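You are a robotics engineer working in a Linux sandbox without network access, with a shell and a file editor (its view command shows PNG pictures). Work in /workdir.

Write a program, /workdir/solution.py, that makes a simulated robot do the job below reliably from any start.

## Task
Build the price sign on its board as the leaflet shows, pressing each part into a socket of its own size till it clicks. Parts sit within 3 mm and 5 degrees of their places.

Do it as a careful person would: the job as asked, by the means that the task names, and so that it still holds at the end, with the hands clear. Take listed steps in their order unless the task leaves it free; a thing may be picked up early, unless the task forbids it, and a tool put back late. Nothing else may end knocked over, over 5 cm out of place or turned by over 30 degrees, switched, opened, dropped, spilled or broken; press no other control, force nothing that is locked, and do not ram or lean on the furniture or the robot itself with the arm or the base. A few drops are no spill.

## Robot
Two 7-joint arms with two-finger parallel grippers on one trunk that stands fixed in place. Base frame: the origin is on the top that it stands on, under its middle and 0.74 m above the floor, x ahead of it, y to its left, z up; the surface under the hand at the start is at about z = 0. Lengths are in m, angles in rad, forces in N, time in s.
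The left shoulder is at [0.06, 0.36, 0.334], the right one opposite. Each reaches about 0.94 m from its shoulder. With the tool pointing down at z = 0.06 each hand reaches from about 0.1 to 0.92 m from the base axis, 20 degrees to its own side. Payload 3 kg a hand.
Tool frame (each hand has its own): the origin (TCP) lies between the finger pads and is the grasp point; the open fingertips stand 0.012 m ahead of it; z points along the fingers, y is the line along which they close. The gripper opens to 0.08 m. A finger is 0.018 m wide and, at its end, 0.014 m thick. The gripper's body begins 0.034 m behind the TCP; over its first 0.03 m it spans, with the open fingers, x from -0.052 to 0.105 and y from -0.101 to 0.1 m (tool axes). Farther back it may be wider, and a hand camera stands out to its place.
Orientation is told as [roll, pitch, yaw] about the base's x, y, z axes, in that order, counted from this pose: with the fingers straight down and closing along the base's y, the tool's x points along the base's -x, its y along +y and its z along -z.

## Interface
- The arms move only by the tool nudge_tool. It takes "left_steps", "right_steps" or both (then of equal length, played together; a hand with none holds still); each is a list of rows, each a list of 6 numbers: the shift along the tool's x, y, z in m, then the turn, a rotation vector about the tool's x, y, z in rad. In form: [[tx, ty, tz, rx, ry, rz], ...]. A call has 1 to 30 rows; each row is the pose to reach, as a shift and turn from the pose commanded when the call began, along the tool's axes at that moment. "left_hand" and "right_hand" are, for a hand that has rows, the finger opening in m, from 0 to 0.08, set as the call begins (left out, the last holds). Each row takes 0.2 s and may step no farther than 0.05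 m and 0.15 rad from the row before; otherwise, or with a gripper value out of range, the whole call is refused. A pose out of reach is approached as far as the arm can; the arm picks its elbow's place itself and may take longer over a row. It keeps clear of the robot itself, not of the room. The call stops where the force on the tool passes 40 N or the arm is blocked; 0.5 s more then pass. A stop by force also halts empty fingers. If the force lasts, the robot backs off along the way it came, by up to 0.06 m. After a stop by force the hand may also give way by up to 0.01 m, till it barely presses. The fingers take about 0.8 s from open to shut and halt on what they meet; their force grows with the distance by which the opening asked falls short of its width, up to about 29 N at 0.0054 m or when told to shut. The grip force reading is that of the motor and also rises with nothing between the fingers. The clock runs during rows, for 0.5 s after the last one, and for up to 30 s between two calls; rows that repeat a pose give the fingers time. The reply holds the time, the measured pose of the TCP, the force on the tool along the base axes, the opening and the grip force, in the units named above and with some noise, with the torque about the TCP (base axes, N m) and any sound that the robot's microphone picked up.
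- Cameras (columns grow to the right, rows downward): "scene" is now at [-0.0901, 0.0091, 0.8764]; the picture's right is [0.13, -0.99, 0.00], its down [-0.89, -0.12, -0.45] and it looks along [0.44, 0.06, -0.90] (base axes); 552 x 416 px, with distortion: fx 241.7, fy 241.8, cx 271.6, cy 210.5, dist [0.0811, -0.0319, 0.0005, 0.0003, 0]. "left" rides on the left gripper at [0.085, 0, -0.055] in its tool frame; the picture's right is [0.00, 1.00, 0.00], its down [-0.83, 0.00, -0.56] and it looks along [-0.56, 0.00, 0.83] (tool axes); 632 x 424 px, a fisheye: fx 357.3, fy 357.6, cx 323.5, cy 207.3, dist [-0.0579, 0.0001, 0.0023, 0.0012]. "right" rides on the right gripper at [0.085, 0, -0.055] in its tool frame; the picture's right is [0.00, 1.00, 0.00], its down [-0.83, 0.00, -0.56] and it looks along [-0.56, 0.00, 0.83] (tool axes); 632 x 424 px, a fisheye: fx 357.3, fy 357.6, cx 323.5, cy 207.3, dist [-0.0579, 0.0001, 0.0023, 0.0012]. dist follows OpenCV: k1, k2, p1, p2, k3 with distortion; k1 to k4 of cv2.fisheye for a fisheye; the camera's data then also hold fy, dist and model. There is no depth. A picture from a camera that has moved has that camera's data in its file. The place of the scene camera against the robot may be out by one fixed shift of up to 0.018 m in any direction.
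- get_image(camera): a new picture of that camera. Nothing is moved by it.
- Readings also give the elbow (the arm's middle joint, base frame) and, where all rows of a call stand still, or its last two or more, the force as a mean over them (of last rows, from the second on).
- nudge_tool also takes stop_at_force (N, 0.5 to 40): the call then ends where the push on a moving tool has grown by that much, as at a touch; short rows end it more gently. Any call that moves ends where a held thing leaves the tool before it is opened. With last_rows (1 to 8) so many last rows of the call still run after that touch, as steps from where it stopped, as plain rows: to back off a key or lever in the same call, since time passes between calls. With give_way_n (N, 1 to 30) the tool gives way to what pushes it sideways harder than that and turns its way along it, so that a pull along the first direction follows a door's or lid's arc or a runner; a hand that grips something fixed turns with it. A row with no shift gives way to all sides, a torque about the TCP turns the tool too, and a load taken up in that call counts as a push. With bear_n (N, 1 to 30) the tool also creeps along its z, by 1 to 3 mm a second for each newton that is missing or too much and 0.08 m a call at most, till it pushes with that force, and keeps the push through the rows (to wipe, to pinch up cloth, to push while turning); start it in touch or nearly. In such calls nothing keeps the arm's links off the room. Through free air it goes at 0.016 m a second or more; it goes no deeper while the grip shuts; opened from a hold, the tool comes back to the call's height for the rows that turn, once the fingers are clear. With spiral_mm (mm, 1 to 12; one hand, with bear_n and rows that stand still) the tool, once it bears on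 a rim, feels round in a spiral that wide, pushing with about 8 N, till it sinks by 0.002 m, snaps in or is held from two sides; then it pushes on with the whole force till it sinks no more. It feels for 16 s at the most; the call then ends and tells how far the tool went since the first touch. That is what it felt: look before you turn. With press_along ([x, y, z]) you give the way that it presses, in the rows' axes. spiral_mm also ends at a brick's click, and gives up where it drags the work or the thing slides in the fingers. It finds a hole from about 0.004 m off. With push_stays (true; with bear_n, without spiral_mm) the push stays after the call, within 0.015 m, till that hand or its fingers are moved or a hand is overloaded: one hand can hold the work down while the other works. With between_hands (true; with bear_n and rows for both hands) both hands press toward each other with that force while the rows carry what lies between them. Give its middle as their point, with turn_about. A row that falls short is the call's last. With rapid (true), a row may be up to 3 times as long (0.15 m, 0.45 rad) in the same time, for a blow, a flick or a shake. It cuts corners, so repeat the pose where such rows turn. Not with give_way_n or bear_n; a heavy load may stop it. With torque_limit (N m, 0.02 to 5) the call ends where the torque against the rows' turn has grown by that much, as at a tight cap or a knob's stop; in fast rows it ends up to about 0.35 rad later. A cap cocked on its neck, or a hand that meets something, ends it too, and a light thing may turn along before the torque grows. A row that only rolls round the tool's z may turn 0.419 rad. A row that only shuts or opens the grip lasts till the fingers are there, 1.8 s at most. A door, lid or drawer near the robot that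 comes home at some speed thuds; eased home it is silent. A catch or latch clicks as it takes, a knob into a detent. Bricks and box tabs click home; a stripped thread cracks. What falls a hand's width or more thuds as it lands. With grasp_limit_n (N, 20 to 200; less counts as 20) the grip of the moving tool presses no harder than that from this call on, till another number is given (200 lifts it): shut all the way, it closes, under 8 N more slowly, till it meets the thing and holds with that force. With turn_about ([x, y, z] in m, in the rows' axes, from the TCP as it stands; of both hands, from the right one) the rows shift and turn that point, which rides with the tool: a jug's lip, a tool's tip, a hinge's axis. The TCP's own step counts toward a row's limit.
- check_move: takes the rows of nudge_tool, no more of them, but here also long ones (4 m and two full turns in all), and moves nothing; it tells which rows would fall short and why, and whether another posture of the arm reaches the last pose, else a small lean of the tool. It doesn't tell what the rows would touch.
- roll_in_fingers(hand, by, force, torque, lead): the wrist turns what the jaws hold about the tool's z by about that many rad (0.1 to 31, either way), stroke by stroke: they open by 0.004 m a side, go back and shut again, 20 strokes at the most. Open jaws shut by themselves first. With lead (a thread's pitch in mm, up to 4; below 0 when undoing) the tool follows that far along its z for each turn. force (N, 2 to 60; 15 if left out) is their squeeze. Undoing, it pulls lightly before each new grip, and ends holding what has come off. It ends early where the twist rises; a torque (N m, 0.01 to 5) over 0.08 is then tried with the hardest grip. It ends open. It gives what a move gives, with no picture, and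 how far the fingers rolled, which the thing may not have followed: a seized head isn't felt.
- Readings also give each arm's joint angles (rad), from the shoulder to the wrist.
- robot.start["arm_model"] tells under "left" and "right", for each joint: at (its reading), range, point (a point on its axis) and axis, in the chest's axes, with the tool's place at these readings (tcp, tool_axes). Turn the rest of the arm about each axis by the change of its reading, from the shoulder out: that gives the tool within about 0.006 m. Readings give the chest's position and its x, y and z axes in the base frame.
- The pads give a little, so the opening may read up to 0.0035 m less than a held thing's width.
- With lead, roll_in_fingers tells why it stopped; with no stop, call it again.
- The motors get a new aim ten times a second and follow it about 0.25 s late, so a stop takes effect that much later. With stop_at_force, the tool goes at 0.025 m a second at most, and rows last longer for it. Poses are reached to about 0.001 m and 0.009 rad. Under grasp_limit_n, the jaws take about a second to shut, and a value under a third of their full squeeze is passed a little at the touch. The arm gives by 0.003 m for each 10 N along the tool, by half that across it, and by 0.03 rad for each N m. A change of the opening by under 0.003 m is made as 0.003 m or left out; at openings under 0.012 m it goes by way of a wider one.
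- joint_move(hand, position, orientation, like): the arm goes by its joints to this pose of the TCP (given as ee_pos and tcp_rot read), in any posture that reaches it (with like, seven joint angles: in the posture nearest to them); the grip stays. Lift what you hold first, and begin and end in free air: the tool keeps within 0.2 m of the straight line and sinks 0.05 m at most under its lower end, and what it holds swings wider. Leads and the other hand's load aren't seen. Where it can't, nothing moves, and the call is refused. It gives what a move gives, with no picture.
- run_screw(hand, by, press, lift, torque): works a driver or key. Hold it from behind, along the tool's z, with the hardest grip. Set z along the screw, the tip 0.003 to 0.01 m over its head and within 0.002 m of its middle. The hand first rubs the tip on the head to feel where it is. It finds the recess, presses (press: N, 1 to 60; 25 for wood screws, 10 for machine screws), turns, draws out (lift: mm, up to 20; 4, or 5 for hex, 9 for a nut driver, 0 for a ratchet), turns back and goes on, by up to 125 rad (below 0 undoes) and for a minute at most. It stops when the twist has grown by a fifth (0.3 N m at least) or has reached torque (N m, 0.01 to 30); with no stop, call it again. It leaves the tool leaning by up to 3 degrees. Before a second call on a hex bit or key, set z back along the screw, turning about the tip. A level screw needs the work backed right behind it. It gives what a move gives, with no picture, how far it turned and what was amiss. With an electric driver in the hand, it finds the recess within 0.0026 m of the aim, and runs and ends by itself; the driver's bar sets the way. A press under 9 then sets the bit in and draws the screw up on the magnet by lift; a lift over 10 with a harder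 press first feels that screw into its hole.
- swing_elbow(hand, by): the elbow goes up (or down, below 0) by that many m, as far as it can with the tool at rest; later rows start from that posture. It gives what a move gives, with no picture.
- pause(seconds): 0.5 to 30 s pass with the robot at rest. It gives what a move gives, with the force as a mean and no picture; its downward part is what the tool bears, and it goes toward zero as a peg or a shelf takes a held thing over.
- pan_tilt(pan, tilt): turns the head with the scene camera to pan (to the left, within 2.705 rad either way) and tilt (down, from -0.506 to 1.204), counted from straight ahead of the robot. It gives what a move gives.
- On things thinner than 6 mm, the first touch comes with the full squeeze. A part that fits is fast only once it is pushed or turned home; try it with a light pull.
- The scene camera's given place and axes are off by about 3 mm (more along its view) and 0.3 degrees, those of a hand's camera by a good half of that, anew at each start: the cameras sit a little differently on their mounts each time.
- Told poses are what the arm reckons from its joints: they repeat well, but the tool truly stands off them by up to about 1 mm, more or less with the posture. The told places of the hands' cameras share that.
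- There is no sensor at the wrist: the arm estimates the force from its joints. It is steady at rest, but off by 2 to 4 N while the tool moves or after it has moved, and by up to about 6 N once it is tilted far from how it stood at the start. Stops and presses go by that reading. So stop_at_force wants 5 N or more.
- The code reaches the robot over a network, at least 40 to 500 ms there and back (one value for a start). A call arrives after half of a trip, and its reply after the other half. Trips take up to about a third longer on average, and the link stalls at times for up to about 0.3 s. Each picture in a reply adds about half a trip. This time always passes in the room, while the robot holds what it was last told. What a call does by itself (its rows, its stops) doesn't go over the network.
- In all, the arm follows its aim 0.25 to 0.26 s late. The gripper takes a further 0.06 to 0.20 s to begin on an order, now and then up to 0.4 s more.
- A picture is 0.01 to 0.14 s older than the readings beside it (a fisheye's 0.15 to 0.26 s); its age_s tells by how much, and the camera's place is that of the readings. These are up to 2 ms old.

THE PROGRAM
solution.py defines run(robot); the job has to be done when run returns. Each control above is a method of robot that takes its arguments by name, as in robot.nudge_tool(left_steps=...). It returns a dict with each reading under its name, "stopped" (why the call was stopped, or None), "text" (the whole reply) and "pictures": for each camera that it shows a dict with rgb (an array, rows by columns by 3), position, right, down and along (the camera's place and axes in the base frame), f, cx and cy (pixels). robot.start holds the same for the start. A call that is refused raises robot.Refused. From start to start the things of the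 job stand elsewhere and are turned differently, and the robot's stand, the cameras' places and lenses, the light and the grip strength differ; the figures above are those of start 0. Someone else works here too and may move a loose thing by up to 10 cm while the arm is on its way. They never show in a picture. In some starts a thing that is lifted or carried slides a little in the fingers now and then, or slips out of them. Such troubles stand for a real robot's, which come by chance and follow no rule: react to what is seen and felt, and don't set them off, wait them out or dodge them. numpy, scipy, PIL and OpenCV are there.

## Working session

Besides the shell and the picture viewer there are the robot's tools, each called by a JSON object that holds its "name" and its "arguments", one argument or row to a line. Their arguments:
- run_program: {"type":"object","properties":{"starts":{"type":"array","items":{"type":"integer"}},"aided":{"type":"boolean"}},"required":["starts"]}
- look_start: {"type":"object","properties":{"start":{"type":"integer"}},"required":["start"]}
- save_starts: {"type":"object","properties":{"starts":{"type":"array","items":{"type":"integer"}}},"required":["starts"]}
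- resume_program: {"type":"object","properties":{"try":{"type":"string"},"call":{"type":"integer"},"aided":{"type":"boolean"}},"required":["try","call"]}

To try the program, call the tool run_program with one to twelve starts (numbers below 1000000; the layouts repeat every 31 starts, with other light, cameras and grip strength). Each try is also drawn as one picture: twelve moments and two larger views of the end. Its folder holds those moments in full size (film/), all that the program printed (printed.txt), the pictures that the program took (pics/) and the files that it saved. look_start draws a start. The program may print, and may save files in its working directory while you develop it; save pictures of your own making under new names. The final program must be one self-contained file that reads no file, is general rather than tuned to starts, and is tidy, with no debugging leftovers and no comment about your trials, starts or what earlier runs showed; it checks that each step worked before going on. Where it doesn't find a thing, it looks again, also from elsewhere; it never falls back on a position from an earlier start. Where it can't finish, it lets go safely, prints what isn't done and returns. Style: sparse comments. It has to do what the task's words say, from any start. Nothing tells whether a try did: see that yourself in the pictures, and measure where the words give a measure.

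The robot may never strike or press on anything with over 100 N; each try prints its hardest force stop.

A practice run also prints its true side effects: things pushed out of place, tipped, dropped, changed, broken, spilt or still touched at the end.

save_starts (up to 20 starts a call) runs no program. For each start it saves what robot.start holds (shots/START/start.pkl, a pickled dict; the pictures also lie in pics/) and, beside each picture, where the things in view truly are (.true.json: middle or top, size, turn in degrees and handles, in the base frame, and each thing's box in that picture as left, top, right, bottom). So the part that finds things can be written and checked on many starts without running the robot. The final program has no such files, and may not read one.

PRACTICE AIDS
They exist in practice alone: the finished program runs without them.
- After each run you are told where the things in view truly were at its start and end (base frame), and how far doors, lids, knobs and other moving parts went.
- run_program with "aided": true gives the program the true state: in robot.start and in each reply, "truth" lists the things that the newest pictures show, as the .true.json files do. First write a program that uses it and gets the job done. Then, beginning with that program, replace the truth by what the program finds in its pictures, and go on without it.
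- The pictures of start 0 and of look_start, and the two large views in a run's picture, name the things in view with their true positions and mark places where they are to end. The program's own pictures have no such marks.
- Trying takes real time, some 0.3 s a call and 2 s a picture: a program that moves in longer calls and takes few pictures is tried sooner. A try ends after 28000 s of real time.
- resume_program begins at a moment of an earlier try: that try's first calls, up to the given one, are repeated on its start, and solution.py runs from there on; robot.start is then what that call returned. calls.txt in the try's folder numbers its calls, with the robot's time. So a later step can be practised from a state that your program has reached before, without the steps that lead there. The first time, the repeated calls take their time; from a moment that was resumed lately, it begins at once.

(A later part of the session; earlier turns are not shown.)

{"name": "run_program", "arguments": {
  "starts": [4],
  "aided": true
}}

```text
start 4: the program ran to its end; ended at 79 s after 42 calls; force stops 0; side effects: none; picture: runs/016_start4/film.png
truly, at the start (base frame, m): sign board middle [0.295, 0.003, 0.012], turned -90.0 degrees; short red bar middle [0.288, 0.215, 0.007], turned -7.0 degrees; short red bar middle [0.148, 0.127, 0.007], turned 62.0 degrees; short red bar middle [0.459, -0.017, 0.007], turned 72.0 degrees; long red bar middle [0.366, 0.215, 0.007], turned -137.0 degrees; long red bar middle [0.068, 0.171, 0.007], turned -58.0 degrees; long red bar middle [0.447, 0.322, 0.007], turned -17.0 degrees; long red bar middle [0.497, 0.09, 0.007], turned 161.0 degrees; short green bar middle [0.293, -0.192, 0.006], turned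 -24.0 degrees; short green bar middle [0.464, -0.398, 0.006], turned 98.0 degrees; short green bar middle [0.266, -0.374, 0.006], turned 5.0 degrees; long green bar middle [0.09, -0.065, 0.006], turned -32.0 degrees; long green bar middle [0.439, -0.305, 0.006], turned -17.0 degrees; long green bar middle [0.437, -0.214, 0.006], turned -122.0 degrees; long green bar middle [0.457, -0.136, 0.006], turned 54.0 degrees; yellow dot middle [0.267, 0.338, 0.007], turned -28.0 degrees
truly, at the end (base frame, m): sign board middle [0.313, 0.003, 0.012], turned -90.0 degrees; short red bar middle [0.288, 0.215, 0.007], turned -7.0 degrees; short red bar middle [0.148, 0.127, 0.007], turned 62.0 degrees; short red bar middle [0.459, -0.017, 0.007], turned 72.0 degrees; long red bar middle [0.366, 0.215, 0.007], turned -137.0 degrees; long red bar middle [0.068, 0.171, 0.007], turned -58.0 degrees; long red bar middle [0.447, 0.322, 0.007], turned -17.0 degrees; long red bar middle [0.497, 0.09, 0.007], turned 161.0 degrees; short green bar middle [0.293, -0.192, 0.006], turned -24.0 degrees; short green bar middle [0.464, -0.398, 0.006], turned 98.0 degrees; short green bar middle [0.266, -0.374, 0.006], turned 5.0 degrees; long green bar middle [0.09, -0.065, 0.006], turned -32.0 degrees; long green bar middle [0.439, -0.305, 0.006], turned -17.0 degrees; long green bar middle [0.437, -0.214, 0.006], turned -122.0 degrees; long green bar middle [0.457, -0.136, 0.006], turned 54.0 degrees; yellow dot middle [0.267, 0.338, 0.007], turned -28.0 degrees
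, 2.3] [0.05, 0.28, 0.02] 0.0133 
[1.5 0.  0. ] [293.5 -17.5  31.8] [-9.0, -2.6, 1.7] [0.04, 0.0, -0.12] 0.0133 
[1.5 0.  0. ] [294.2 -17.5  31.9] [-9.4, -4.0, 3.3] [0.05, 0.26, 0.0] 0.0133 
[1.5 0.  0. ] [296.8 -17.8  31.6] [-8.6, -2.3, 0.3] [0.04, -0.11, -0.1] 0.0133 
[1.5 0.  0. ] [298.  -18.2  31.7] [-9.4, -3.1, 0.1] [-0.04, 0.08, 0.13] 0.0133 
[1.5 0.  0. ] [299.1 -17.8  31.8] [-8.3, -4.7, 0.1] [-0.07, 0.16, 0.14] 0.0133 
[1.5 0.  0. ] [300.6 -18.1  31.8] [-7.7, -3.4, 0.3] [0.01, 0.18, 0.17] 0.0133 
[1.5 0.  0. ] [302.2 -17.9  31.8] [-9.3, -6.7, 1.7] [0.11, 0.11, 0.2] 0.0133 
[1.5 0.  0. ] [302.9 -18.1  31.8] [-9.1, -4.2, 0.4] [0.17, 0.13, 0.17] 0.0133 
[-1.  0.  0.] [303.  -18.1  31.8] [-8.9, -4.3, 0.3] [0.18, 0.14, 0.17] 0.0133 
[-1.  0.  0.] [303.  -18.1  31.9] [-6.7, -7.0, 1.0] [0.16, 0.06, 0.25] 0.0133 
[-1.  0.  0.] [303.  -18.1  31.9] [-3.7, -4.9, 0.3] [0.25, -0.2, 0.05] 0.0133 
[0.  0.  1.5] [303.  -18.1  32. ] [-2.1, -6.9, -3.1] [0.15, 0.02, 0.29] 0.0133 
[0.  0.  1.5] [302.7 -17.9  32. ] [-3.2, -5.4, -9.0] [0.2, 0.03, 0.15] 0.0133 
[0.  0.  1.5] [303.3 -17.5  32.7] [-1.5, -2.3, -13.5] [0.29, -0.1, -0.02] 0.0133 
[0.  0.  1.5] [303.2 -18.   34.4] [-1.9, -2.3, -14.0] [0.15, -0.14, 0.04] 0.0133 
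[0.  0.  1.5] [303.1 -18.   35.4] [-1.2, -2.0, -14.4] [0.1, -0.1, -0.04] 0.0133 
[0.  0.  1.5] [303.3 -17.8  37.5] [-0.1, -2.0, -14.5] [0.1, 0.05, -0.06] 0.0133 
[0.  0.  1.5] [303.9 -18.   38.7] [-1.4, -1.4, -14.6] [-0.02, -0.06, -0.04] 0.0133 
[0.  0.  1.5] [303.9 -17.8  40.6] [0.4, 0.1, -14.5] [-0.14, 0.07, -0.04] 0.0133 
[2. 0. 0.] [305.8 -17.4  40.8] [-0.9, -0.9, -13.8] [-0.14, 0.05, -0.01] 0.0133 
[2. 0. 0.] [307.5 -18.   40.8] [-1.7, -0.5, -13.1] [-0.12, 0.03, 0.01] 0.0133 
[2. 0. 0.] [309.6 -17.7  40.4] [-1.9, -0.5, -12.7] [-0.16, 0.01, 0.1] 0.0133 
[2. 0. 0.] [311.7 -17.5  40.6] [-2.4, -0.4, -13.2] [-0.08, -0.07, 0.0] 0.0133 
[2. 0. 0.] [313.3 -18.2  40.5] [-2.7, -1.4, -13.0] [-0.03, -0.04, 0.08] 0.0133 
[ 0.  0. -2.] [313.4 -17.6  38.8] [-1.2, -0.6, -12.4] [-0.06, 0.03, 0.0] 0.0133 
[ 0.  0. -2.] [313.2 -17.6  36.7] [-1.4, -1.8, -11.7] [-0.1, 0.01, -0.05] 0.0133 
[ 0.  0. -2.] [313.3 -17.8  35.3] [-1.9, -1.1, -11.4] [0.07, -0.04, 0.03] 0.0133 
[ 0.  0. -2.] [313.2 -17.6  33.5] [-2.0, -1.7, -8.9] [0.09, -0.06, 0.02] 0.0133 
[ 0.  0. -2.] [313.2 -17.6  33.5] [-1.8, -1.0, -3.4] [0.1, -0.18, -0.12] 0.0133 
[ 0.  0. -2.] [313.2 -17.6  33.5] [-2.4, -2.2, 3.7] [0.09, -0.23, -0.12] 0.0133 
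board [  314.17     2.28    24.       0.      -0.   -1572.24]
```

View /workdir/dev/m0.png

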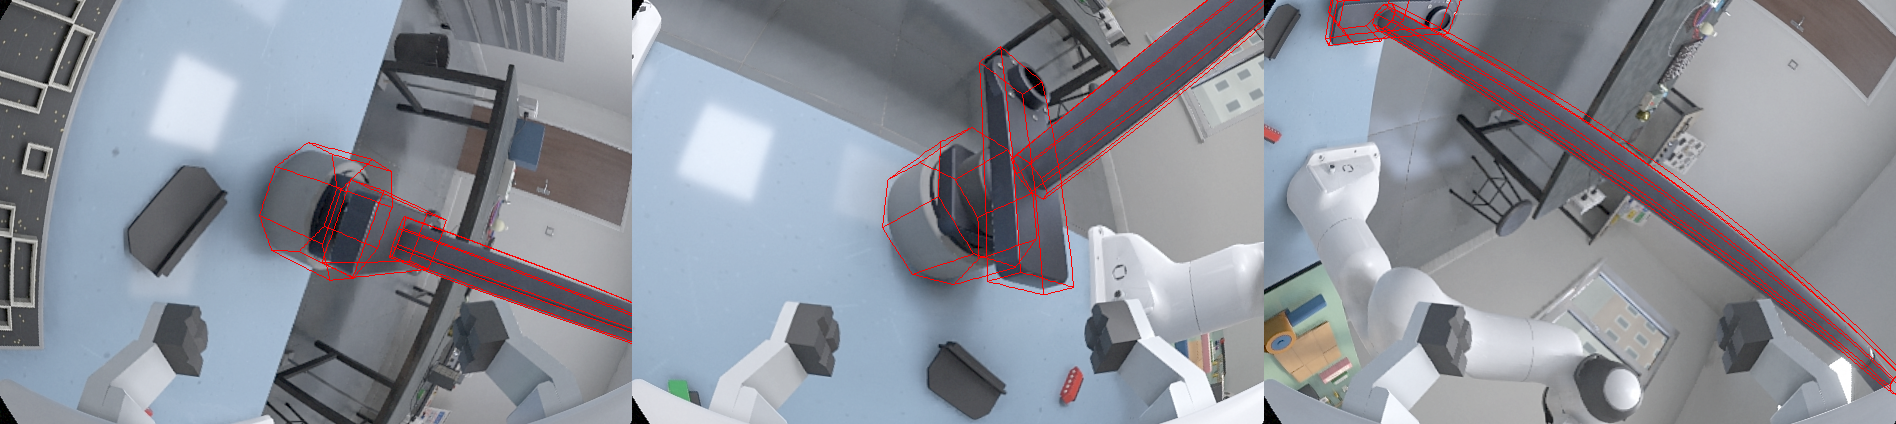

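```bash
cd /workdir && ls && ls src dev runs && wc -l src/*.py && cat src/a_head.py src/b_shape.py src/c_cam.py
```

```text
dev
pics
runs
shots
solution.py
src
start0
dev:
balls.py
board0.py
board1.py
build.sh
common.py
debug.py
dims.py
dims2.py
fake.py
fing.py
fing2.py
geo.py
hand0.py
kin0.py
kin1.py
lib0.py
logged.py
m0.png
m1.png
m2.png
m3.png
mont.py
ortho.py
probe1.py
probe2.py
probe3.py
probe4.py
probe5.py
probe6.py
t.py
t2.py
t3.py
t4.py

runs:
002_start1
004_start3
005_start3
006_start3
007_start3
008_start3
009_start3
010_start3
011_start3
012_start3
013_start3
014_start12
014_start13
014_start17
014_start22
014_start25
014_start3
015_start4
016_start4

src:
a_head.py
b_shape.py
c_cam.py
d_things.py
d_vision.py
d_world.py
e_arm.py
f_plan.py
f_plan2.py
g_hand.py
h_job.py
   68 src/a_head.py
   71 src/b_shape.py
  151 src/c_cam.py
  101 src/d_things.py
  187 src/d_vision.py
  109 src/d_world.py
  113 src/e_arm.py
  137 src/f_plan.py
   67 src/f_plan2.py
  128 src/g_hand.py
  478 src/h_job.py
 1610 total
"""Build the price sign: find the parts, turn them upright from hand to hand, press them home."""
import copy
import itertools
from collections import namedtuple

import cv2
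import numpy as np
from scipy import ndimage
from scipy.spatial import ConvexHull
from scipy.spatial.distance import cdist
from scipy.spatial.transform import Rotation

MM = 0.001
UP = np.array([0.0, 0.0, 1.0])
DOWN = np.diag([-1.0, 1.0, -1.0])


def unit(v):
    v = np.asarray(v, float)
    return v / (np.linalg.norm(v, axis=-1, keepdims=True) + 1e-12)


def pose(p=(0, 0, 0), R=None):
    T = np.eye(4)
    T[:3, 3] = p
    if R is not None:
        T[:3, :3] = R
    return T


def spin(axis, angle):
    return pose(R=Rotation.from_rotvec(np.eye(3)['xyz'.index(axis)] * angle).as_matrix())


def twist(v):
    return pose(v[:3], Rotation.from_rotvec(v[3:]).as_matrix())


def untwist(T):
    return np.r_[T[:3, 3], Rotation.from_matrix(T[:3, :3]).as_rotvec()]


def inv(T):
    return pose(-T[:3, :3].T @ T[:3, 3], T[:3, :3].T)


def apply(T, P):
    return np.asarray(P) @ T[:3, :3].T + T[:3, 3]


def shifted(T, v):
    return pose(v) @ T


def aimed(p, z, x):
    z = unit(z)
    x = unit(np.asarray(x, float) - z * np.dot(x, z))
    return pose(p, np.c_[x, np.cross(z, x), z])


def turned(A, B):
    return np.arccos(np.clip(((A[:3, :3] * B[:3, :3]).sum() - 1) / 2, -1, 1))


def apart(A, B):
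    return np.linalg.norm(A[:3, 3] - B[:3, 3])


# ---------------------------------------------------------------- shapes

class Solid:
    """A convex piece of one colour."""

    def __init__(self, corners, colour):
        self.V, self.colour = np.array(corners, float), colour
        planes = np.unique(ConvexHull(self.V).equations.round(7) + 0.0, axis=0)
        self.N, self.d = planes[:, :3], planes[:, 3]

    def moved(self, T):
        other = copy.copy(self)
        other.V, other.N = apply(T, self.V), self.N @ T[:3, :3].T
        other.d = self.d - other.N @ T[:3, 3]
        return other

    def edges(self):
        on = abs(self.V @ self.N.T + self.d) < 1e-6
        for i, j in itertools.combinations(range(len(self.V)), 2):
            faces = np.flatnonzero(on[i] & on[j])
            if len(faces) == 2:
                yield self.V[i], self.V[j], self.N[faces[0]], self.N[faces[1]]

    def depth(self, eye, rays):
        """Distance along each ray to the solid, infinite for a miss."""
        slope = rays @ self.N.T
        t = -(self.N @ eye + self.d) / np.where(slope == 0, 1e-12, slope)
        near, far = np.where(slope < 0, t, 0).max(1), np.where(slope >= 0, t, np.inf).min(1)
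        return np.where(near < far, near, np.inf)


def box(x, y, z, colour):
    """Sizes in mm; a single number is a length about zero."""
    spans = [(-s / 2, s / 2) if np.isscalar(s) else s for s in (x, y, z)]
    return Solid(np.array(list(itertools.product(*spans))) * MM, colour)


def prism(outline, axis, span, colour):
    """An outline in the two other axes, drawn out along this one. Sizes in mm."""
    return Solid(np.array([np.insert(np.array(p, float), 'xyz'.index(axis), h) for p in outline for h in span]) * MM, colour)


class Shape:
    """Solids with points strung along their edges."""

    def __init__(self, solids, step=1.5 * MM, above=-1.0):
        self.solids, rows, colours = solids, [], []
        for s in solids:
            for a, b, n1, n2 in s.edges():
                n = int(np.linalg.norm(b - a) / step)
                if min(a[2], b[2]) > above and s.colour in SIGNAL:
                    rows += [np.r_[a + (b - a) * (i + 1) / (n + 1), unit(b - a), n1, n2] for i in range(n)]
                    colours += [s.colour] * n
        self.P, self.along, self.n1, self.n2 = np.split(np.array(rows), 4, axis=1)
        self.colour, self.V = np.array(colours), np.vstack([s.V for s in solids])

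    def at(self, T):
        return [s.moved(T) for s in self.solids]



    def joined(self, placed):
        """This shape with the coloured edges of others, each at its pose."""
        whole = copy.copy(self)
        for shape, T in placed:
            keep = shape.colour != 'black'
            whole.solids = whole.solids + shape.at(T)
            whole.P, whole.colour = np.vstack([whole.P, apply(T, shape.P[keep][::2])]), np.r_[whole.colour, shape.colour[keep][::2]]
            for name in ('along', 'n1', 'n2'):
                setattr(whole, name, np.vstack([getattr(whole, name), getattr(shape, name)[keep][::2] @ T[:3, :3].T]))
        return whole
# ---------------------------------------------------------------- pictures

class View:
    """A picture with its camera. Colours are taken relative to the table's."""

    def __init__(self, pic, T=None, solids=(), balls=()):
        self.pic, self.rgb = pic, np.asarray(pic['rgb'], np.float32)
        self.size = np.array(self.rgb.shape[1::-1])
        self.T = aimed(pic['position'], pic['along'], pic['right']) if T is None else T
        self.solids, self.balls, self.cache = list(solids), balls, {}
        r, g, b = np.log(cv2.blur(self.rgb, (3, 3))[::4, ::4].reshape(-1, 3).T + 4)
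        table = (b - r > 0.14) & (b - r < 0.6) & (abs(g - (r + b) / 2) < 0.12) & (b > 4)
        tint = np.exp(np.median([r[table], g[table], b[table]], axis=1)) if table.mean() > 0.03 else (90, 108, 126)
        self.tinted = self.rgb / np.float32(tint)
        self.even = self.tinted / np.maximum(cv2.blur(self.tinted.mean(2), (61, 61)), 0.4)[..., None]

    @property
    def eye(self):
        return self.T[:3, 3]

    def project(self, P):
        q = (np.asarray(P) - self.eye) @ self.T[:3, :3]
        c, k = self.pic, self.pic['dist']
        if c['model'] == 'fisheye':
            r = np.hypot(q[..., 0], q[..., 1]) + 1e-12
            t = np.minimum(np.arctan2(r, q[..., 2]), 1.5)
            g = t * np.polyval([k[3], k[2], k[1], k[0], 1], t * t) / r
            x, y = q[..., 0] * g, q[..., 1] * g
        else:
            x, y = (q[..., i] / np.maximum(q[..., 2], 1e-3) for i in (0, 1))
            r2 = np.minimum(x * x + y * y, 2.5)
            g = np.polyval([k[4], k[1], k[0], 1], r2)
            x, y = x * g + 2 * k[2] * x * y + k[3] * (r2 + 2 * x * x), y * g + k[2] * (r2 + 2 * y * y) + 2 * k[3] * x * y
        return np.stack([c['f'] * x + c['cx'], c['fy'] * y + c['cy']], -1)

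    def rays(self, uv):
        c = self.pic
        K = np.array([[c['f'], 0, c['cx']], [0, c['fy'], c['cy']], [0, 0, 1]])
        undo = cv2.fisheye.undistortPoints if c['model'] == 'fisheye' else cv2.undistortPoints
        xy = undo(np.array(uv, float).reshape(-1, 1, 2), K, np.array(c['dist'], float))[:, 0]
        return unit(np.c_[xy, np.ones(len(xy))]) @ self.T[:3, :3].T

    def ground(self, uv, z=0.0):
        d = self.rays(uv)
        return self.eye + d * ((z - self.eye[2]) / np.minimum(d[:, 2], -1e-3))[:, None]

    def holds(self, uv, margin=2):
        return ((uv > margin) & (uv < self.size - 1 - margin)).all(-1)

    def shows(self, P, solids=()):
        """Which of these points lie in the picture, hidden neither by the robot nor by these solids."""
        far, rays = np.linalg.norm(P - self.eye, axis=1), unit(P - self.eye)
        free = self.holds(self.project(P), 6) & (rays @ self.T[:3, 2] > 0.56)
        for ball in self.balls:
            along = np.clip(rays @ (ball[:3] - self.eye), 0, far)
            free &= np.linalg.norm(self.eye + rays * along[:, None] - ball[:3], axis=1) > ball[3]
        free[free] = first_hit(self.solids + list(solids), self.eye, rays[free])[0] > far[free]
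        return free

    def signal(self, colour):
        """A picture that is high on things of this colour."""
        if colour not in self.cache:
            source = chroma(self.tinted) if colour == 'blue' else self.even
            self.cache[colour] = cv2.GaussianBlur(source @ np.float32(SIGNAL[colour]), (0, 0), 0.7)
        return self.cache[colour]


SIGNAL = {'red': (0.8, -0.8, 0), 'green': (-0.8, 1.6, -0.8), 'yellow': (0.2, 0.7, -1), 'blue': (-2.5, 0, 2.5),
          'black': (-0.2, -0.5, -0.8), 'white': (0.3, 0.3, 0.3), 'pad': (-0.2, -0.5, -0.8)}


def chroma(picture):
    return picture / (picture.sum(-1, keepdims=True) + 0.2)


def sample(img, uv):
    return ndimage.map_coordinates(img, [uv[..., 1], uv[..., 0]], order=1, mode='nearest')


def first_hit(solids, eye, rays):
    depth = np.array([np.full(len(rays), 9.0)] + [s.depth(eye, rays) for s in solids])
    return depth.min(0), np.array([''] + [s.colour for s in solids])[depth.argmin(0)]


def outline(view, shape, T, others=()):
    """Edge points where the shape is seen against another colour, their outward normals and signals."""
    eye = apply(inv(T), view.eye)
    look = unit(shape.P - eye)
    keep = (look * shape.n1).sum(1) * (look * shape.n2).sum(1) < 0
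    keep &= view.holds(view.project(apply(T, shape.P)), 4) & (abs((look * shape.along).sum(1)) < 0.97)
    P, colour = shape.P[keep], shape.colour[keep]
    out = unit(np.cross(look[keep], shape.along[keep]))
    out *= np.sign((out * (shape.n1 + shape.n2)[keep]).sum(1))[:, None]
    far = np.linalg.norm(P - eye, axis=1)
    solids = shape.solids + [s.moved(inv(T)) for s in others]
    depth, inner = first_hit(solids, eye, unit(P - 0.03 * MM * out - eye))
    behind, outer = first_hit(solids, eye, unit(P + out * far[:, None] / 250 - eye))
    ok = (depth > far - MM) & (inner == colour) & (outer != colour)
    ok &= ~np.isin(outer, ('hand', 'pad', 'metal')) | (behind > far + 5 * MM)
    ok &= ~((colour == 'black') & np.isin(outer, ('pad', 'board')))
    P, out, colour, outer = P[ok], out[ok], colour[ok], outer[ok]
    uv = view.project(apply(T, P))
    along = unit(view.project(apply(T, P + 0.1 * MM * shape.along[keep][ok])) - uv)
    normal = along[:, ::-1] * [1, -1]
    normal *= np.sign((normal * (view.project(apply(T, P + 0.1 * MM * out)) - uv)).sum(1))[:, None]
    flip = (colour == 'black') & np.isin(outer, ('red', 'green', 'yellow'))
    normal[flip] *= -1
    return P, normal, np.where(flip, outer, colour)


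def find_edges(view, uv, normal, colour, reach):
    """Offset along each normal of the nearest strong fall in that colour's signal, and its steepness."""
    s = np.arange(-reach - 1.5, reach + 1.6, 0.5)
    profile = np.zeros((len(uv), len(s)))
    for c in set(colour):
        m = colour == c
        profile[m] = sample(view.signal(c), uv[m, None] + s[:, None] * normal[m, None])
    fall, s = (profile[:, :-4] - profile[:, 4:]) / 2, s[2:-2]
    peak = (fall[:, 1:-1] >= fall[:, :-2]) & (fall[:, 1:-1] >= fall[:, 2:])
    score = fall[:, 1:-1] * peak * np.exp(-0.5 * (s[1:-1] / reach) ** 2)
    i, k = np.arange(len(uv)), score.argmax(1) + 1
    a, b, c = fall[i, k - 1], fall[i, k], fall[i, k + 1]
    return s[k] + 0.25 * np.clip((a - c) / np.minimum(a - 2 * b + c, -1e-9), -1, 1), np.where(score.max(1) > 0, b, 0)


Fit = namedtuple('Fit', 'T score count spread')


def fit(view, shape, T, sigma, others=(), reaches=(8, 5, 3, 2, 2), frame=None):
    """Pull the shape's outline onto the picture's edges. Sigma limits the six motions about the frame's axes."""
    frame = T if frame is None else frame
    sigma, x, local = np.maximum(sigma, 1e-7), np.zeros(6), inv(frame) @ T
    for reach in reaches:
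        P, normal, colour = outline(view, shape, T, others)
        if len(P) < 12:
            return Fit(T, 0.0, len(P), sigma)
        uv = view.project(apply(T, P))
        offset, steep = find_edges(view, uv, normal, colour, reach)
        J = np.stack([((view.project(apply(frame @ twist(x + e) @ local, P)) - uv) * normal).sum(1) / 1e-5
                      for e in np.eye(6) * 1e-5], 1)
        trust, step = np.clip(steep / 0.04, 0, 1) ** 2, np.zeros(6)
        for scale in (reach, reach / 2, reach / 3, reach / 4):
            w = trust / (1 + ((offset - J @ step) / scale) ** 2) ** 2
            H = J.T @ (J * w[:, None]) + np.diag(sigma ** -2.0)
            step = np.linalg.solve(H, J.T @ (w * offset) - x / sigma ** 2)
        x = x + step
        T = frame @ twist(x) @ local
    score = np.mean(trust * np.exp(-0.5 * (offset - J @ step) ** 2))
    return Fit(T, score, len(P), np.sqrt(np.diag(np.linalg.inv(H))))
```

```bash
cd /workdir && cat src/d_things.py src/d_vision.py
```

```text
# ---------------------------------------------------------------- the job's things
# A part's frame: origin under its black foot, x along its length, z up as it sits in its socket.

LYING, UPRIGHT, UPTURNED = range(3)
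FOOT, RIM, BOARD = 6 * MM, 24 * MM, np.array([240, 195]) * MM


class Kind:
    def __init__(self, name, colour, size, foot, sockets, solids, waist=None):
        self.name, self.colour = name, colour
        self.length, self.width, self.height = np.array(size) * MM
        self.foot, self.waist = np.array(foot) * MM, self.width if waist is None else waist * MM
        self.shape = Shape([box(*foot, (0, 6), 'black')] + solids, MM)
        self.sockets = [pose([x * MM, y * MM, -FOOT]) @ spin('z', np.radians(a)) for x, y, a in sockets]
        self.middle = np.array([0, 0, self.height / 2])
        self.turns = [spin('z', a) for a in np.arange(0, 6, np.pi / 2 if size[0] == size[1] else np.pi)]
        lean = np.arctan2(self.width - self.waist, 2 * (self.height - 8.5 * MM))
        self.rests = [self.resting(spin('x', a)) for a in (np.pi / 2 + lean, 0, np.pi)[:2 if lean else 3]]
        self.blunt = len(self.shape.V) == 8 * len(self.shape.solids)

    def resting(self, T):
        """The same attitude, with the part on the ground and the middle of its main piece over the origin."""
        x, y, _ = apply(T, max(self.shape.solids, key=lambda s: np.ptp(s.V[:, 2])).V).mean(0)
        return shifted(T, [-x, -y, -apply(T, self.shape.V)[:, 2].min()])

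    def attitude(self, T):
        return int(np.argmax([rest[2, :3] @ T[2, :3] for rest in self.rests]))

    def like(self, T, other):
        """Of the poses that look the same as T, the one nearest to the other."""
        return min((T @ turn for turn in self.turns), key=lambda S: turned(S, other))

    def bulk(self, T, margin=0.0):
        return box(self.length / MM + 2 * margin, self.width / MM + 2 * margin, (-margin, self.height / MM + margin), 'white').moved(T)


def bar(name, colour, length, width, sockets):
    a, b = length / 2, width / 2
    head = prism([(a, 0), (a - b, b), (b - a, b), (-a, 0), (b - a, -b), (a - b, -b)], 'z', (6, 18), colour)
    return Kind(name, colour, (length, width, 18), (length - width - 2, width - 3), sockets, [head])


def digit(x, y, across, up):
    return ([(x, y + k * up, 0) for k in (-1, 0, 1)],
            [(x + i * across / 2, y + j * up / 2, 90) for i in (-1, 1) for j in (-1, 1)])


LARGE, SMALL = digit(-66, -14, 54, 68), digit(42, -29, 44, 54)
FIN = prism([(-38, 8.5), (-38, 30), (-28, 42), (28, 42), (38, 30), (38, 8.5)], 'y', (-1.5, 1.5), 'black')
# In the leaflet's order; sockets in mm and degrees from the board's middle.
KINDS = [bar('short red bar', 'red', 50, 14, LARGE[0]),
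         bar('long red bar', 'red', 64, 14, LARGE[1]),
         bar('short green bar', 'green', 40, 12, SMALL[0]),
         bar('long green bar', 'green', 50, 12, SMALL[1]),
         Kind('blue driver', 'blue', (44, 18, 20), (36, 14), [(101, -27, 90)],
              [box(44, 18, (6, 18), 'blue'), box(34, 13, (18, 20), 'metal')]),
         Kind('yellow dot', 'yellow', (14, 14, 18), (10, 10), [(-8, -82, 0)], [box(14, 14, (6, 18), 'yellow')]),
         Kind('visor', 'black', (76, 16, 42), (68, 12), [(-66, 84, 0), (42, 55, 0)],
              [box(76, 16, (6, 8.5), 'black'), FIN], waist=3)]


def rim_walls(kind, socket):
    for turn, (a, b) in zip(range(4), itertools.cycle([kind.foot / MM / 2 + 0.3, kind.foot[::-1] / MM / 2 + 0.3])):
        wall = prism([(a, 0), (a + 2, 0), (a + 2, 6), (a + 1.2, 6), (a, 4.8)], 'y', (-b - 2, b + 2), 'white')
        yield wall.moved(socket @ spin('z', turn * np.pi / 2))


# The board's frame lies at the top of its rims.
PLATE = box(*BOARD / MM, (-24, -6), 'board')
RIMS = [wall for kind in KINDS for socket in kind.sockets for wall in rim_walls(kind, socket)]

OCTAGON = np.array([(np.cos(a), np.sin(a)) for a in (np.arange(8) + 0.5) * np.pi / 4]) / np.cos(np.pi / 8)
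MAST = [prism(OCTAGON * 51, 'z', (0, 66), 'hand'), box((-110, 74), 56, (84, 108), 'hand'),
        prism(OCTAGON * 17, 'z', (0, 900), 'hand').moved(pose([0, 0, 0.1]) @ spin('y', -0.24))]
# The leaflet's frame lies in the middle of its lower edge, x pointing to its back.
STAND = [(-2, 0), (146, 266), (195, 266), (195, 0)]
SURROUNDS = [box((280, 900), 4000, (0, 2000), 'white'), box(1600, (720, 2000), (0, 100), 'white'),
             box(1600, (-2000, -720), (0, 100), 'white')]
UNSEEN = [box((330, 900), 4000, (0, 280), 'white'), box((-50, 900), 4000, (0, 120), 'white'),
          box((760, 900), 4000, (0, 2000), 'white')]

LENS = aimed([0.085, 0, -0.055], [-0.085, 0, 0.125], [0, 1, 0])
PAD_OUTLINE = np.array([(-9.25, -4.6), (10.0, -4.6), (9.85, 9.27), (-8, 9.27)])
OPEN_PADS = Shape([prism(PAD_OUTLINE * k, 'y', (s * a, s * b), colour) for s in (-1, 1)
                   for k, a, b, colour in ((1, 42.45, 48.65, 'pad'), (1.01, 39.95, 42.95, 'hand'))], 0.7 * MM)
PALM = [prism([(-24, -34), (24, -34), (32, -55), (32, -100), (-32, -100), (-32, -55)], 'y', (-101, 101), 'hand'),
        box((-52, -32), 28, (-66, -34), 'pad')]
STALK = [prism([(92, -38), (106, -59), (84, -74), (70, -53)], 'y', (-16, 16), 'pad'),
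         prism([(30, -92), (30, -80), (76, -58), (80, -70)], 'y', (-7, 7), 'pad')]


def fingers(opening):
    out = []
    for s in (-1, 1):
        for yz, x, colour in (([(0, -4.6), (8.7, -4.6), (8.7, 12), (0, 12)], 9, 'pad'),
                              ([(8.7, -4.6), (15, -4.6), (13.5, 12), (8.7, 12)], 9, 'hand'),
                              ([(6, -4.6), (15, -4.6), (26, -22), (26, -34), (10, -34)], 10.5, 'hand')):
            out.append(prism([(s * (opening / MM / 2 + y), z) for y, z in yz], 'x', (-x, x), colour))
    return out


# ---------------------------------------------------------------- finding things

Part = namedtuple('Part', 'kind T score')


def disc(n):
    return cv2.getStructuringElement(cv2.MORPH_ELLIPSE, (n, n))


def chart(low, high, step, z):
    x, y = (np.arange(a, b, step) for a, b in zip(low, high))
    return np.stack(np.broadcast_arrays(x[:, None], y, z), -1)


def overhead(view, P, solids=()):
    """The picture laid onto a grid of points, and where it shows them."""
    uv = np.float32(view.project(P))
    coarse = P[2::5, 2::5]
    shown = cv2.erode(np.uint8(view.shows(coarse.reshape(-1, 3), solids).reshape(coarse.shape[:2])), np.ones((3, 3)))
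    return (cv2.remap(view.tinted, uv[..., 0], uv[..., 1], cv2.INTER_LINEAR),
            cv2.resize(shown, P.shape[1::-1], interpolation=cv2.INTER_NEAREST) > 0)


def mosaic(views, P):
    """Each point's colour from the view that sees it most steeply."""
    picture, best = np.ones(P.shape, np.float32), np.zeros(P.shape[:2])
    for view in views:
        colours, shown = overhead(view, P, MAST)
        steep = shown * unit(view.eye - P)[..., 2]
        picture[steep > best], best = colours[steep > best], np.maximum(best, steep)
    return picture, best > 0


def match(picture, P, pattern, radius, angle):
    """How well a pattern, a function of points in its own frame, fits at each place when turned by this angle."""
    step = P[1, 0, 0] - P[0, 0, 0]
    n = int(radius / step)
    inside, outside = pattern(apply(spin('z', -angle), chart([-n * step] * 2, [(n + 0.5) * step] * 2, step, 0.0)))
    picture = cv2.copyMakeBorder(np.float32(picture), n, n, n, n, cv2.BORDER_REPLICATE)
    return cv2.matchTemplate(picture, np.float32(inside / inside.sum() - outside / outside.sum()), cv2.TM_CCORR)


def peak(score, P, angle):
    return score.max(), pose(P[np.unravel_index(score.argmax(), score.shape)]) @ spin('z', angle)


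def beyond(P, size):
    return (abs(P[..., :2]) - np.asarray(size) / 2).max(-1)


def board_guesses(views, P):
    """Poses at which a dark plate with pale rims is seen, the best first."""
    picture, _ = mosaic(views, P)
    dark = np.clip(0.62 - cv2.erode(picture[..., 2], disc(5)), -0.2, 0.2)
    light = np.log(cv2.GaussianBlur(picture.max(2), (0, 0), 0.8) + 0.1)
    ridges = np.clip(light - cv2.blur(light, (7, 7)), -0.2, 0.4)

    def plate(G):
        out = beyond(G, BOARD)
        return (out < 0) * (1 + 2 * (out > -0.015)), (out > 0.004) & (out < 0.02)

    def rims(G):
        off = np.min([abs(beyond(apply(inv(S), G), kind.foot) - 1.3 * MM) for kind in KINDS for S in kind.sockets], axis=0)
        return off < 2 * MM, (off > 2 * MM) & (off < 8 * MM)

    found = [peak(match(dark, P, plate, 0.18, a) + match(ridges, P, rims, 0.18, a), P, a) for a in np.arange(0, 6.28, 0.05)]
    return [T for _, T in sorted(found, key=lambda f: -f[0])]


def paper(views, P):
    """How much each point looks like paper rather than the blue table, and where any view shows it."""
    picture, shown = mosaic(views, P)
    pale = np.clip(np.log((picture[..., 0] + 0.05) / (picture[..., 2] + 0.05)) / 0.2, 0, 1)
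    return pale * (picture[..., 0] > 0.45) * (chroma(picture).max(2) < 0.42) * shown, shown


def find_leaflet(views, P, board):
    """The middle of the lower edge of the leaflet that stands behind the board, after its score."""
    def edge(G):
        strip = beyond(G - [0.008, 0, 0], (0.016, 0.432)) < 0
        return strip, ~strip & (beyond(G, (0.032, 0.52)) < 0)

    pale, near = paper(views, P)[0], (abs(P[..., 1] - board[1, 3]) < 0.35) & (P[..., 0] > board[0, 3])
    return max((peak(match(pale, P, edge, 0.27, a) * near, P, a) for a in np.arange(-0.3, 0.3, 0.012)), key=lambda f: f[0])


def find_stands(views, leaflet):
    """Solids for the leaflet and for whatever else stands in line with it."""
    G = chart([0.002, -0.9], [0.021, 0.9], 2 * MM, 0.0)
    pale, shown = paper(views, apply(leaflet, G))
    y = G[0, :, 1]
    taken = (pale.mean(0) > 0.5) | ~shown.all(0) | (abs(y) > 0.64) | (abs(y) < 0.21)
    taken = ndimage.binary_closing(ndimage.binary_opening(taken, np.ones(12)), np.ones(25))
    return [prism(STAND, 'y', (y[run][0] / MM - 4, y[run][-1] / MM + 4), 'white').moved(leaflet)
            for run, in ndimage.find_objects(ndimage.label(taken)[0])]


def colour_masks(picture):
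    r, g, b = np.moveaxis(chroma(picture), -1, 0)
    masks = {'red': (r > 0.46) & (g < 0.255), 'yellow': (b < 0.17) & (g > 0.28) & (r > 0.39),
             'green': (g > 0.385) & (r < 0.33), 'blue': (b - r > 0.1) & (g < 0.35)}
    masks = {c: cv2.morphologyEx(np.uint8(m), cv2.MORPH_CLOSE, disc(9 if c == 'blue' else 5)) for c, m in masks.items()}
    for border in cv2.findContours(masks['blue'], cv2.RETR_EXTERNAL, cv2.CHAIN_APPROX_SIMPLE)[0]:
        cv2.fillConvexPoly(masks['blue'], cv2.convexHull(border), 1)
    masks = {c: m > 0 for c, m in masks.items()}
    blue = picture[..., 2]
    around = cv2.morphologyEx(cv2.medianBlur(np.minimum(blue, 1.2), 5), cv2.MORPH_CLOSE, np.ones((65, 65)))
    return {**masks, 'black': (blue < 0.58 * around) & ~np.any(list(masks.values()), axis=0)}


class Blobs:
    """What stands out from the table in one view, on a chart with a pixel for each millimetre."""

    def __init__(self, view, centre, radius, solids, floor=0.0):
        self.view, self.floor = view, floor
        self.P = chart(centre[:2] - radius - 0.06, centre[:2] + radius + 0.06, MM, floor + 0.009)
        picture, self.shown = overhead(view, self.P, solids)
        self.masks = colour_masks(cv2.GaussianBlur(picture, (0, 0), 0.8))
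        self.near = np.linalg.norm(self.P[..., :2] - centre[:2], axis=2) < radius

    def __iter__(self):
        """Each blob's colour and points, and whether it is seen whole."""
        for colour, mask in self.masks.items():
            mask = mask & self.shown if colour == 'black' else mask
            n, labels, _, middles = cv2.connectedComponentsWithStats(
                cv2.morphologyEx(np.uint8(mask), cv2.MORPH_OPEN, disc(15 if colour == 'black' else 5)))
            cut = set(labels[cv2.erode(np.uint8(self.shown), disc(5), borderValue=0) == 0])
            for i in range(1, n):
                own = labels == i
                if self.near[int(middles[i, 1]), int(middles[i, 0])] and own.sum() > 70 and self.shown[own].mean() > 0.3:
                    yield colour, self.P[own], i not in cut

    def overlap(self, kind, T):
        """How well the part's own colours cover what is seen about it."""
        P = self.P[::2, ::2]
        reach = (np.linalg.norm(P[..., :2] - apply(T, kind.middle)[:2], axis=2) < kind.length / 2 + 0.03) & self.shown[::2, ::2]
        colours = first_hit(kind.shape.at(T), self.view.eye, unit(P[reach] - self.view.eye))[1]
        main, black = (self.masks[c][::2, ::2][reach] for c in (kind.colour, 'black'))
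        agree = (black & (colours == 'black')) | (main & (colours != 'black') & (colours != ''))
        close = cdist(P[reach], P[reach][colours != '']).min(1, initial=1) < 6 * MM
        return agree.sum() / (((main & close) | (colours != '')).sum() + 1)

    def centred(self, kind, T, points):
        """The pose, shifted so that the part's colour is seen where these points are."""
        V = np.vstack([s.V for s in kind.shape.solids if s.colour == kind.colour])
        for _ in range(2):
            seen = self.view.ground(self.view.project(apply(T, V)), points[0, 2])
            m = cv2.moments(cv2.convexHull(np.float32(seen[:, :2] / MM)))
            T = shifted(T, [*(points.mean(0)[:2] - np.array([m['m10'], m['m01']]) / m['m00'] * MM), 0])
        return T

    def identify(self, colour, points):
        """The part that explains a blob best."""
        spread, axes = np.linalg.eigh(np.cov(points[:, :2].T))
        start = pose([*points.mean(0)[:2], self.floor]) @ spin('z', np.arctan2(axes[1, 1], axes[0, 1]))
        pixel = np.linalg.norm(points.mean(0) - self.view.eye) / self.view.pic['f']
        guesses = []
        for kind in KINDS:
            if kind.colour != colour or abs(np.sqrt(12 * spread[1]) - kind.length) > 0.025:
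                continue
            turns = np.arange(0, 6.2, np.pi / 6 if len(kind.turns) == 4 else np.pi)
            for rest in kind.rests:
                for turn in turns if rest is kind.rests[0] else turns[:len(turns) // len(kind.turns)]:
                    T = self.centred(kind, start @ spin('z', turn) @ rest, points)
                    guesses.append((kind, settle(self.view, kind, T, np.maximum(np.array([4, 2.5, 1.5]) * MM / pixel, 2))))
        guesses = [(kind, settle(self.view, kind, f.T, (3, 2))) for kind, f in sorted(guesses, key=lambda g: -g[1].score)[:4]]
        return max((Part(kind, f.T, f.score * self.overlap(kind, f.T)) for kind, f in guesses), key=lambda p: p.score, default=None)


def settle(view, kind, T, reaches):
    """Fit a part that rests on a level surface."""
    return fit(view, kind.shape, T, [4 * MM, 4 * MM, 0.3 * MM, 0, 0, 0.15], view.solids, reaches, pose(apply(T, kind.middle)))


def locate(view, kind, T, hand, sigma, others=()):
    """Fit a part in a hand's fingers, where it may have slid or swung."""
    others = view.solids + list(others)
    best = fit(view, kind.shape, T, sigma, others, frame=hand)
    if best.score < 0.75:
        for x, z, swing in itertools.product((0, -0.005, 0.005), (0, -0.004, 0.004), (0, -0.25, 0.25)):
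            start = hand @ twist([x, 0, z, 0, swing, 0]) @ inv(hand) @ T
            f = fit(view, kind.shape, start, sigma * np.array([2, 1, 2, 1, 3, 1]), others, (12, 8, 5, 3, 2, 2), hand)
            if f.score > best.score + 0.05 and f.count > 0.5 * best.count:
                best = f
    return best
```

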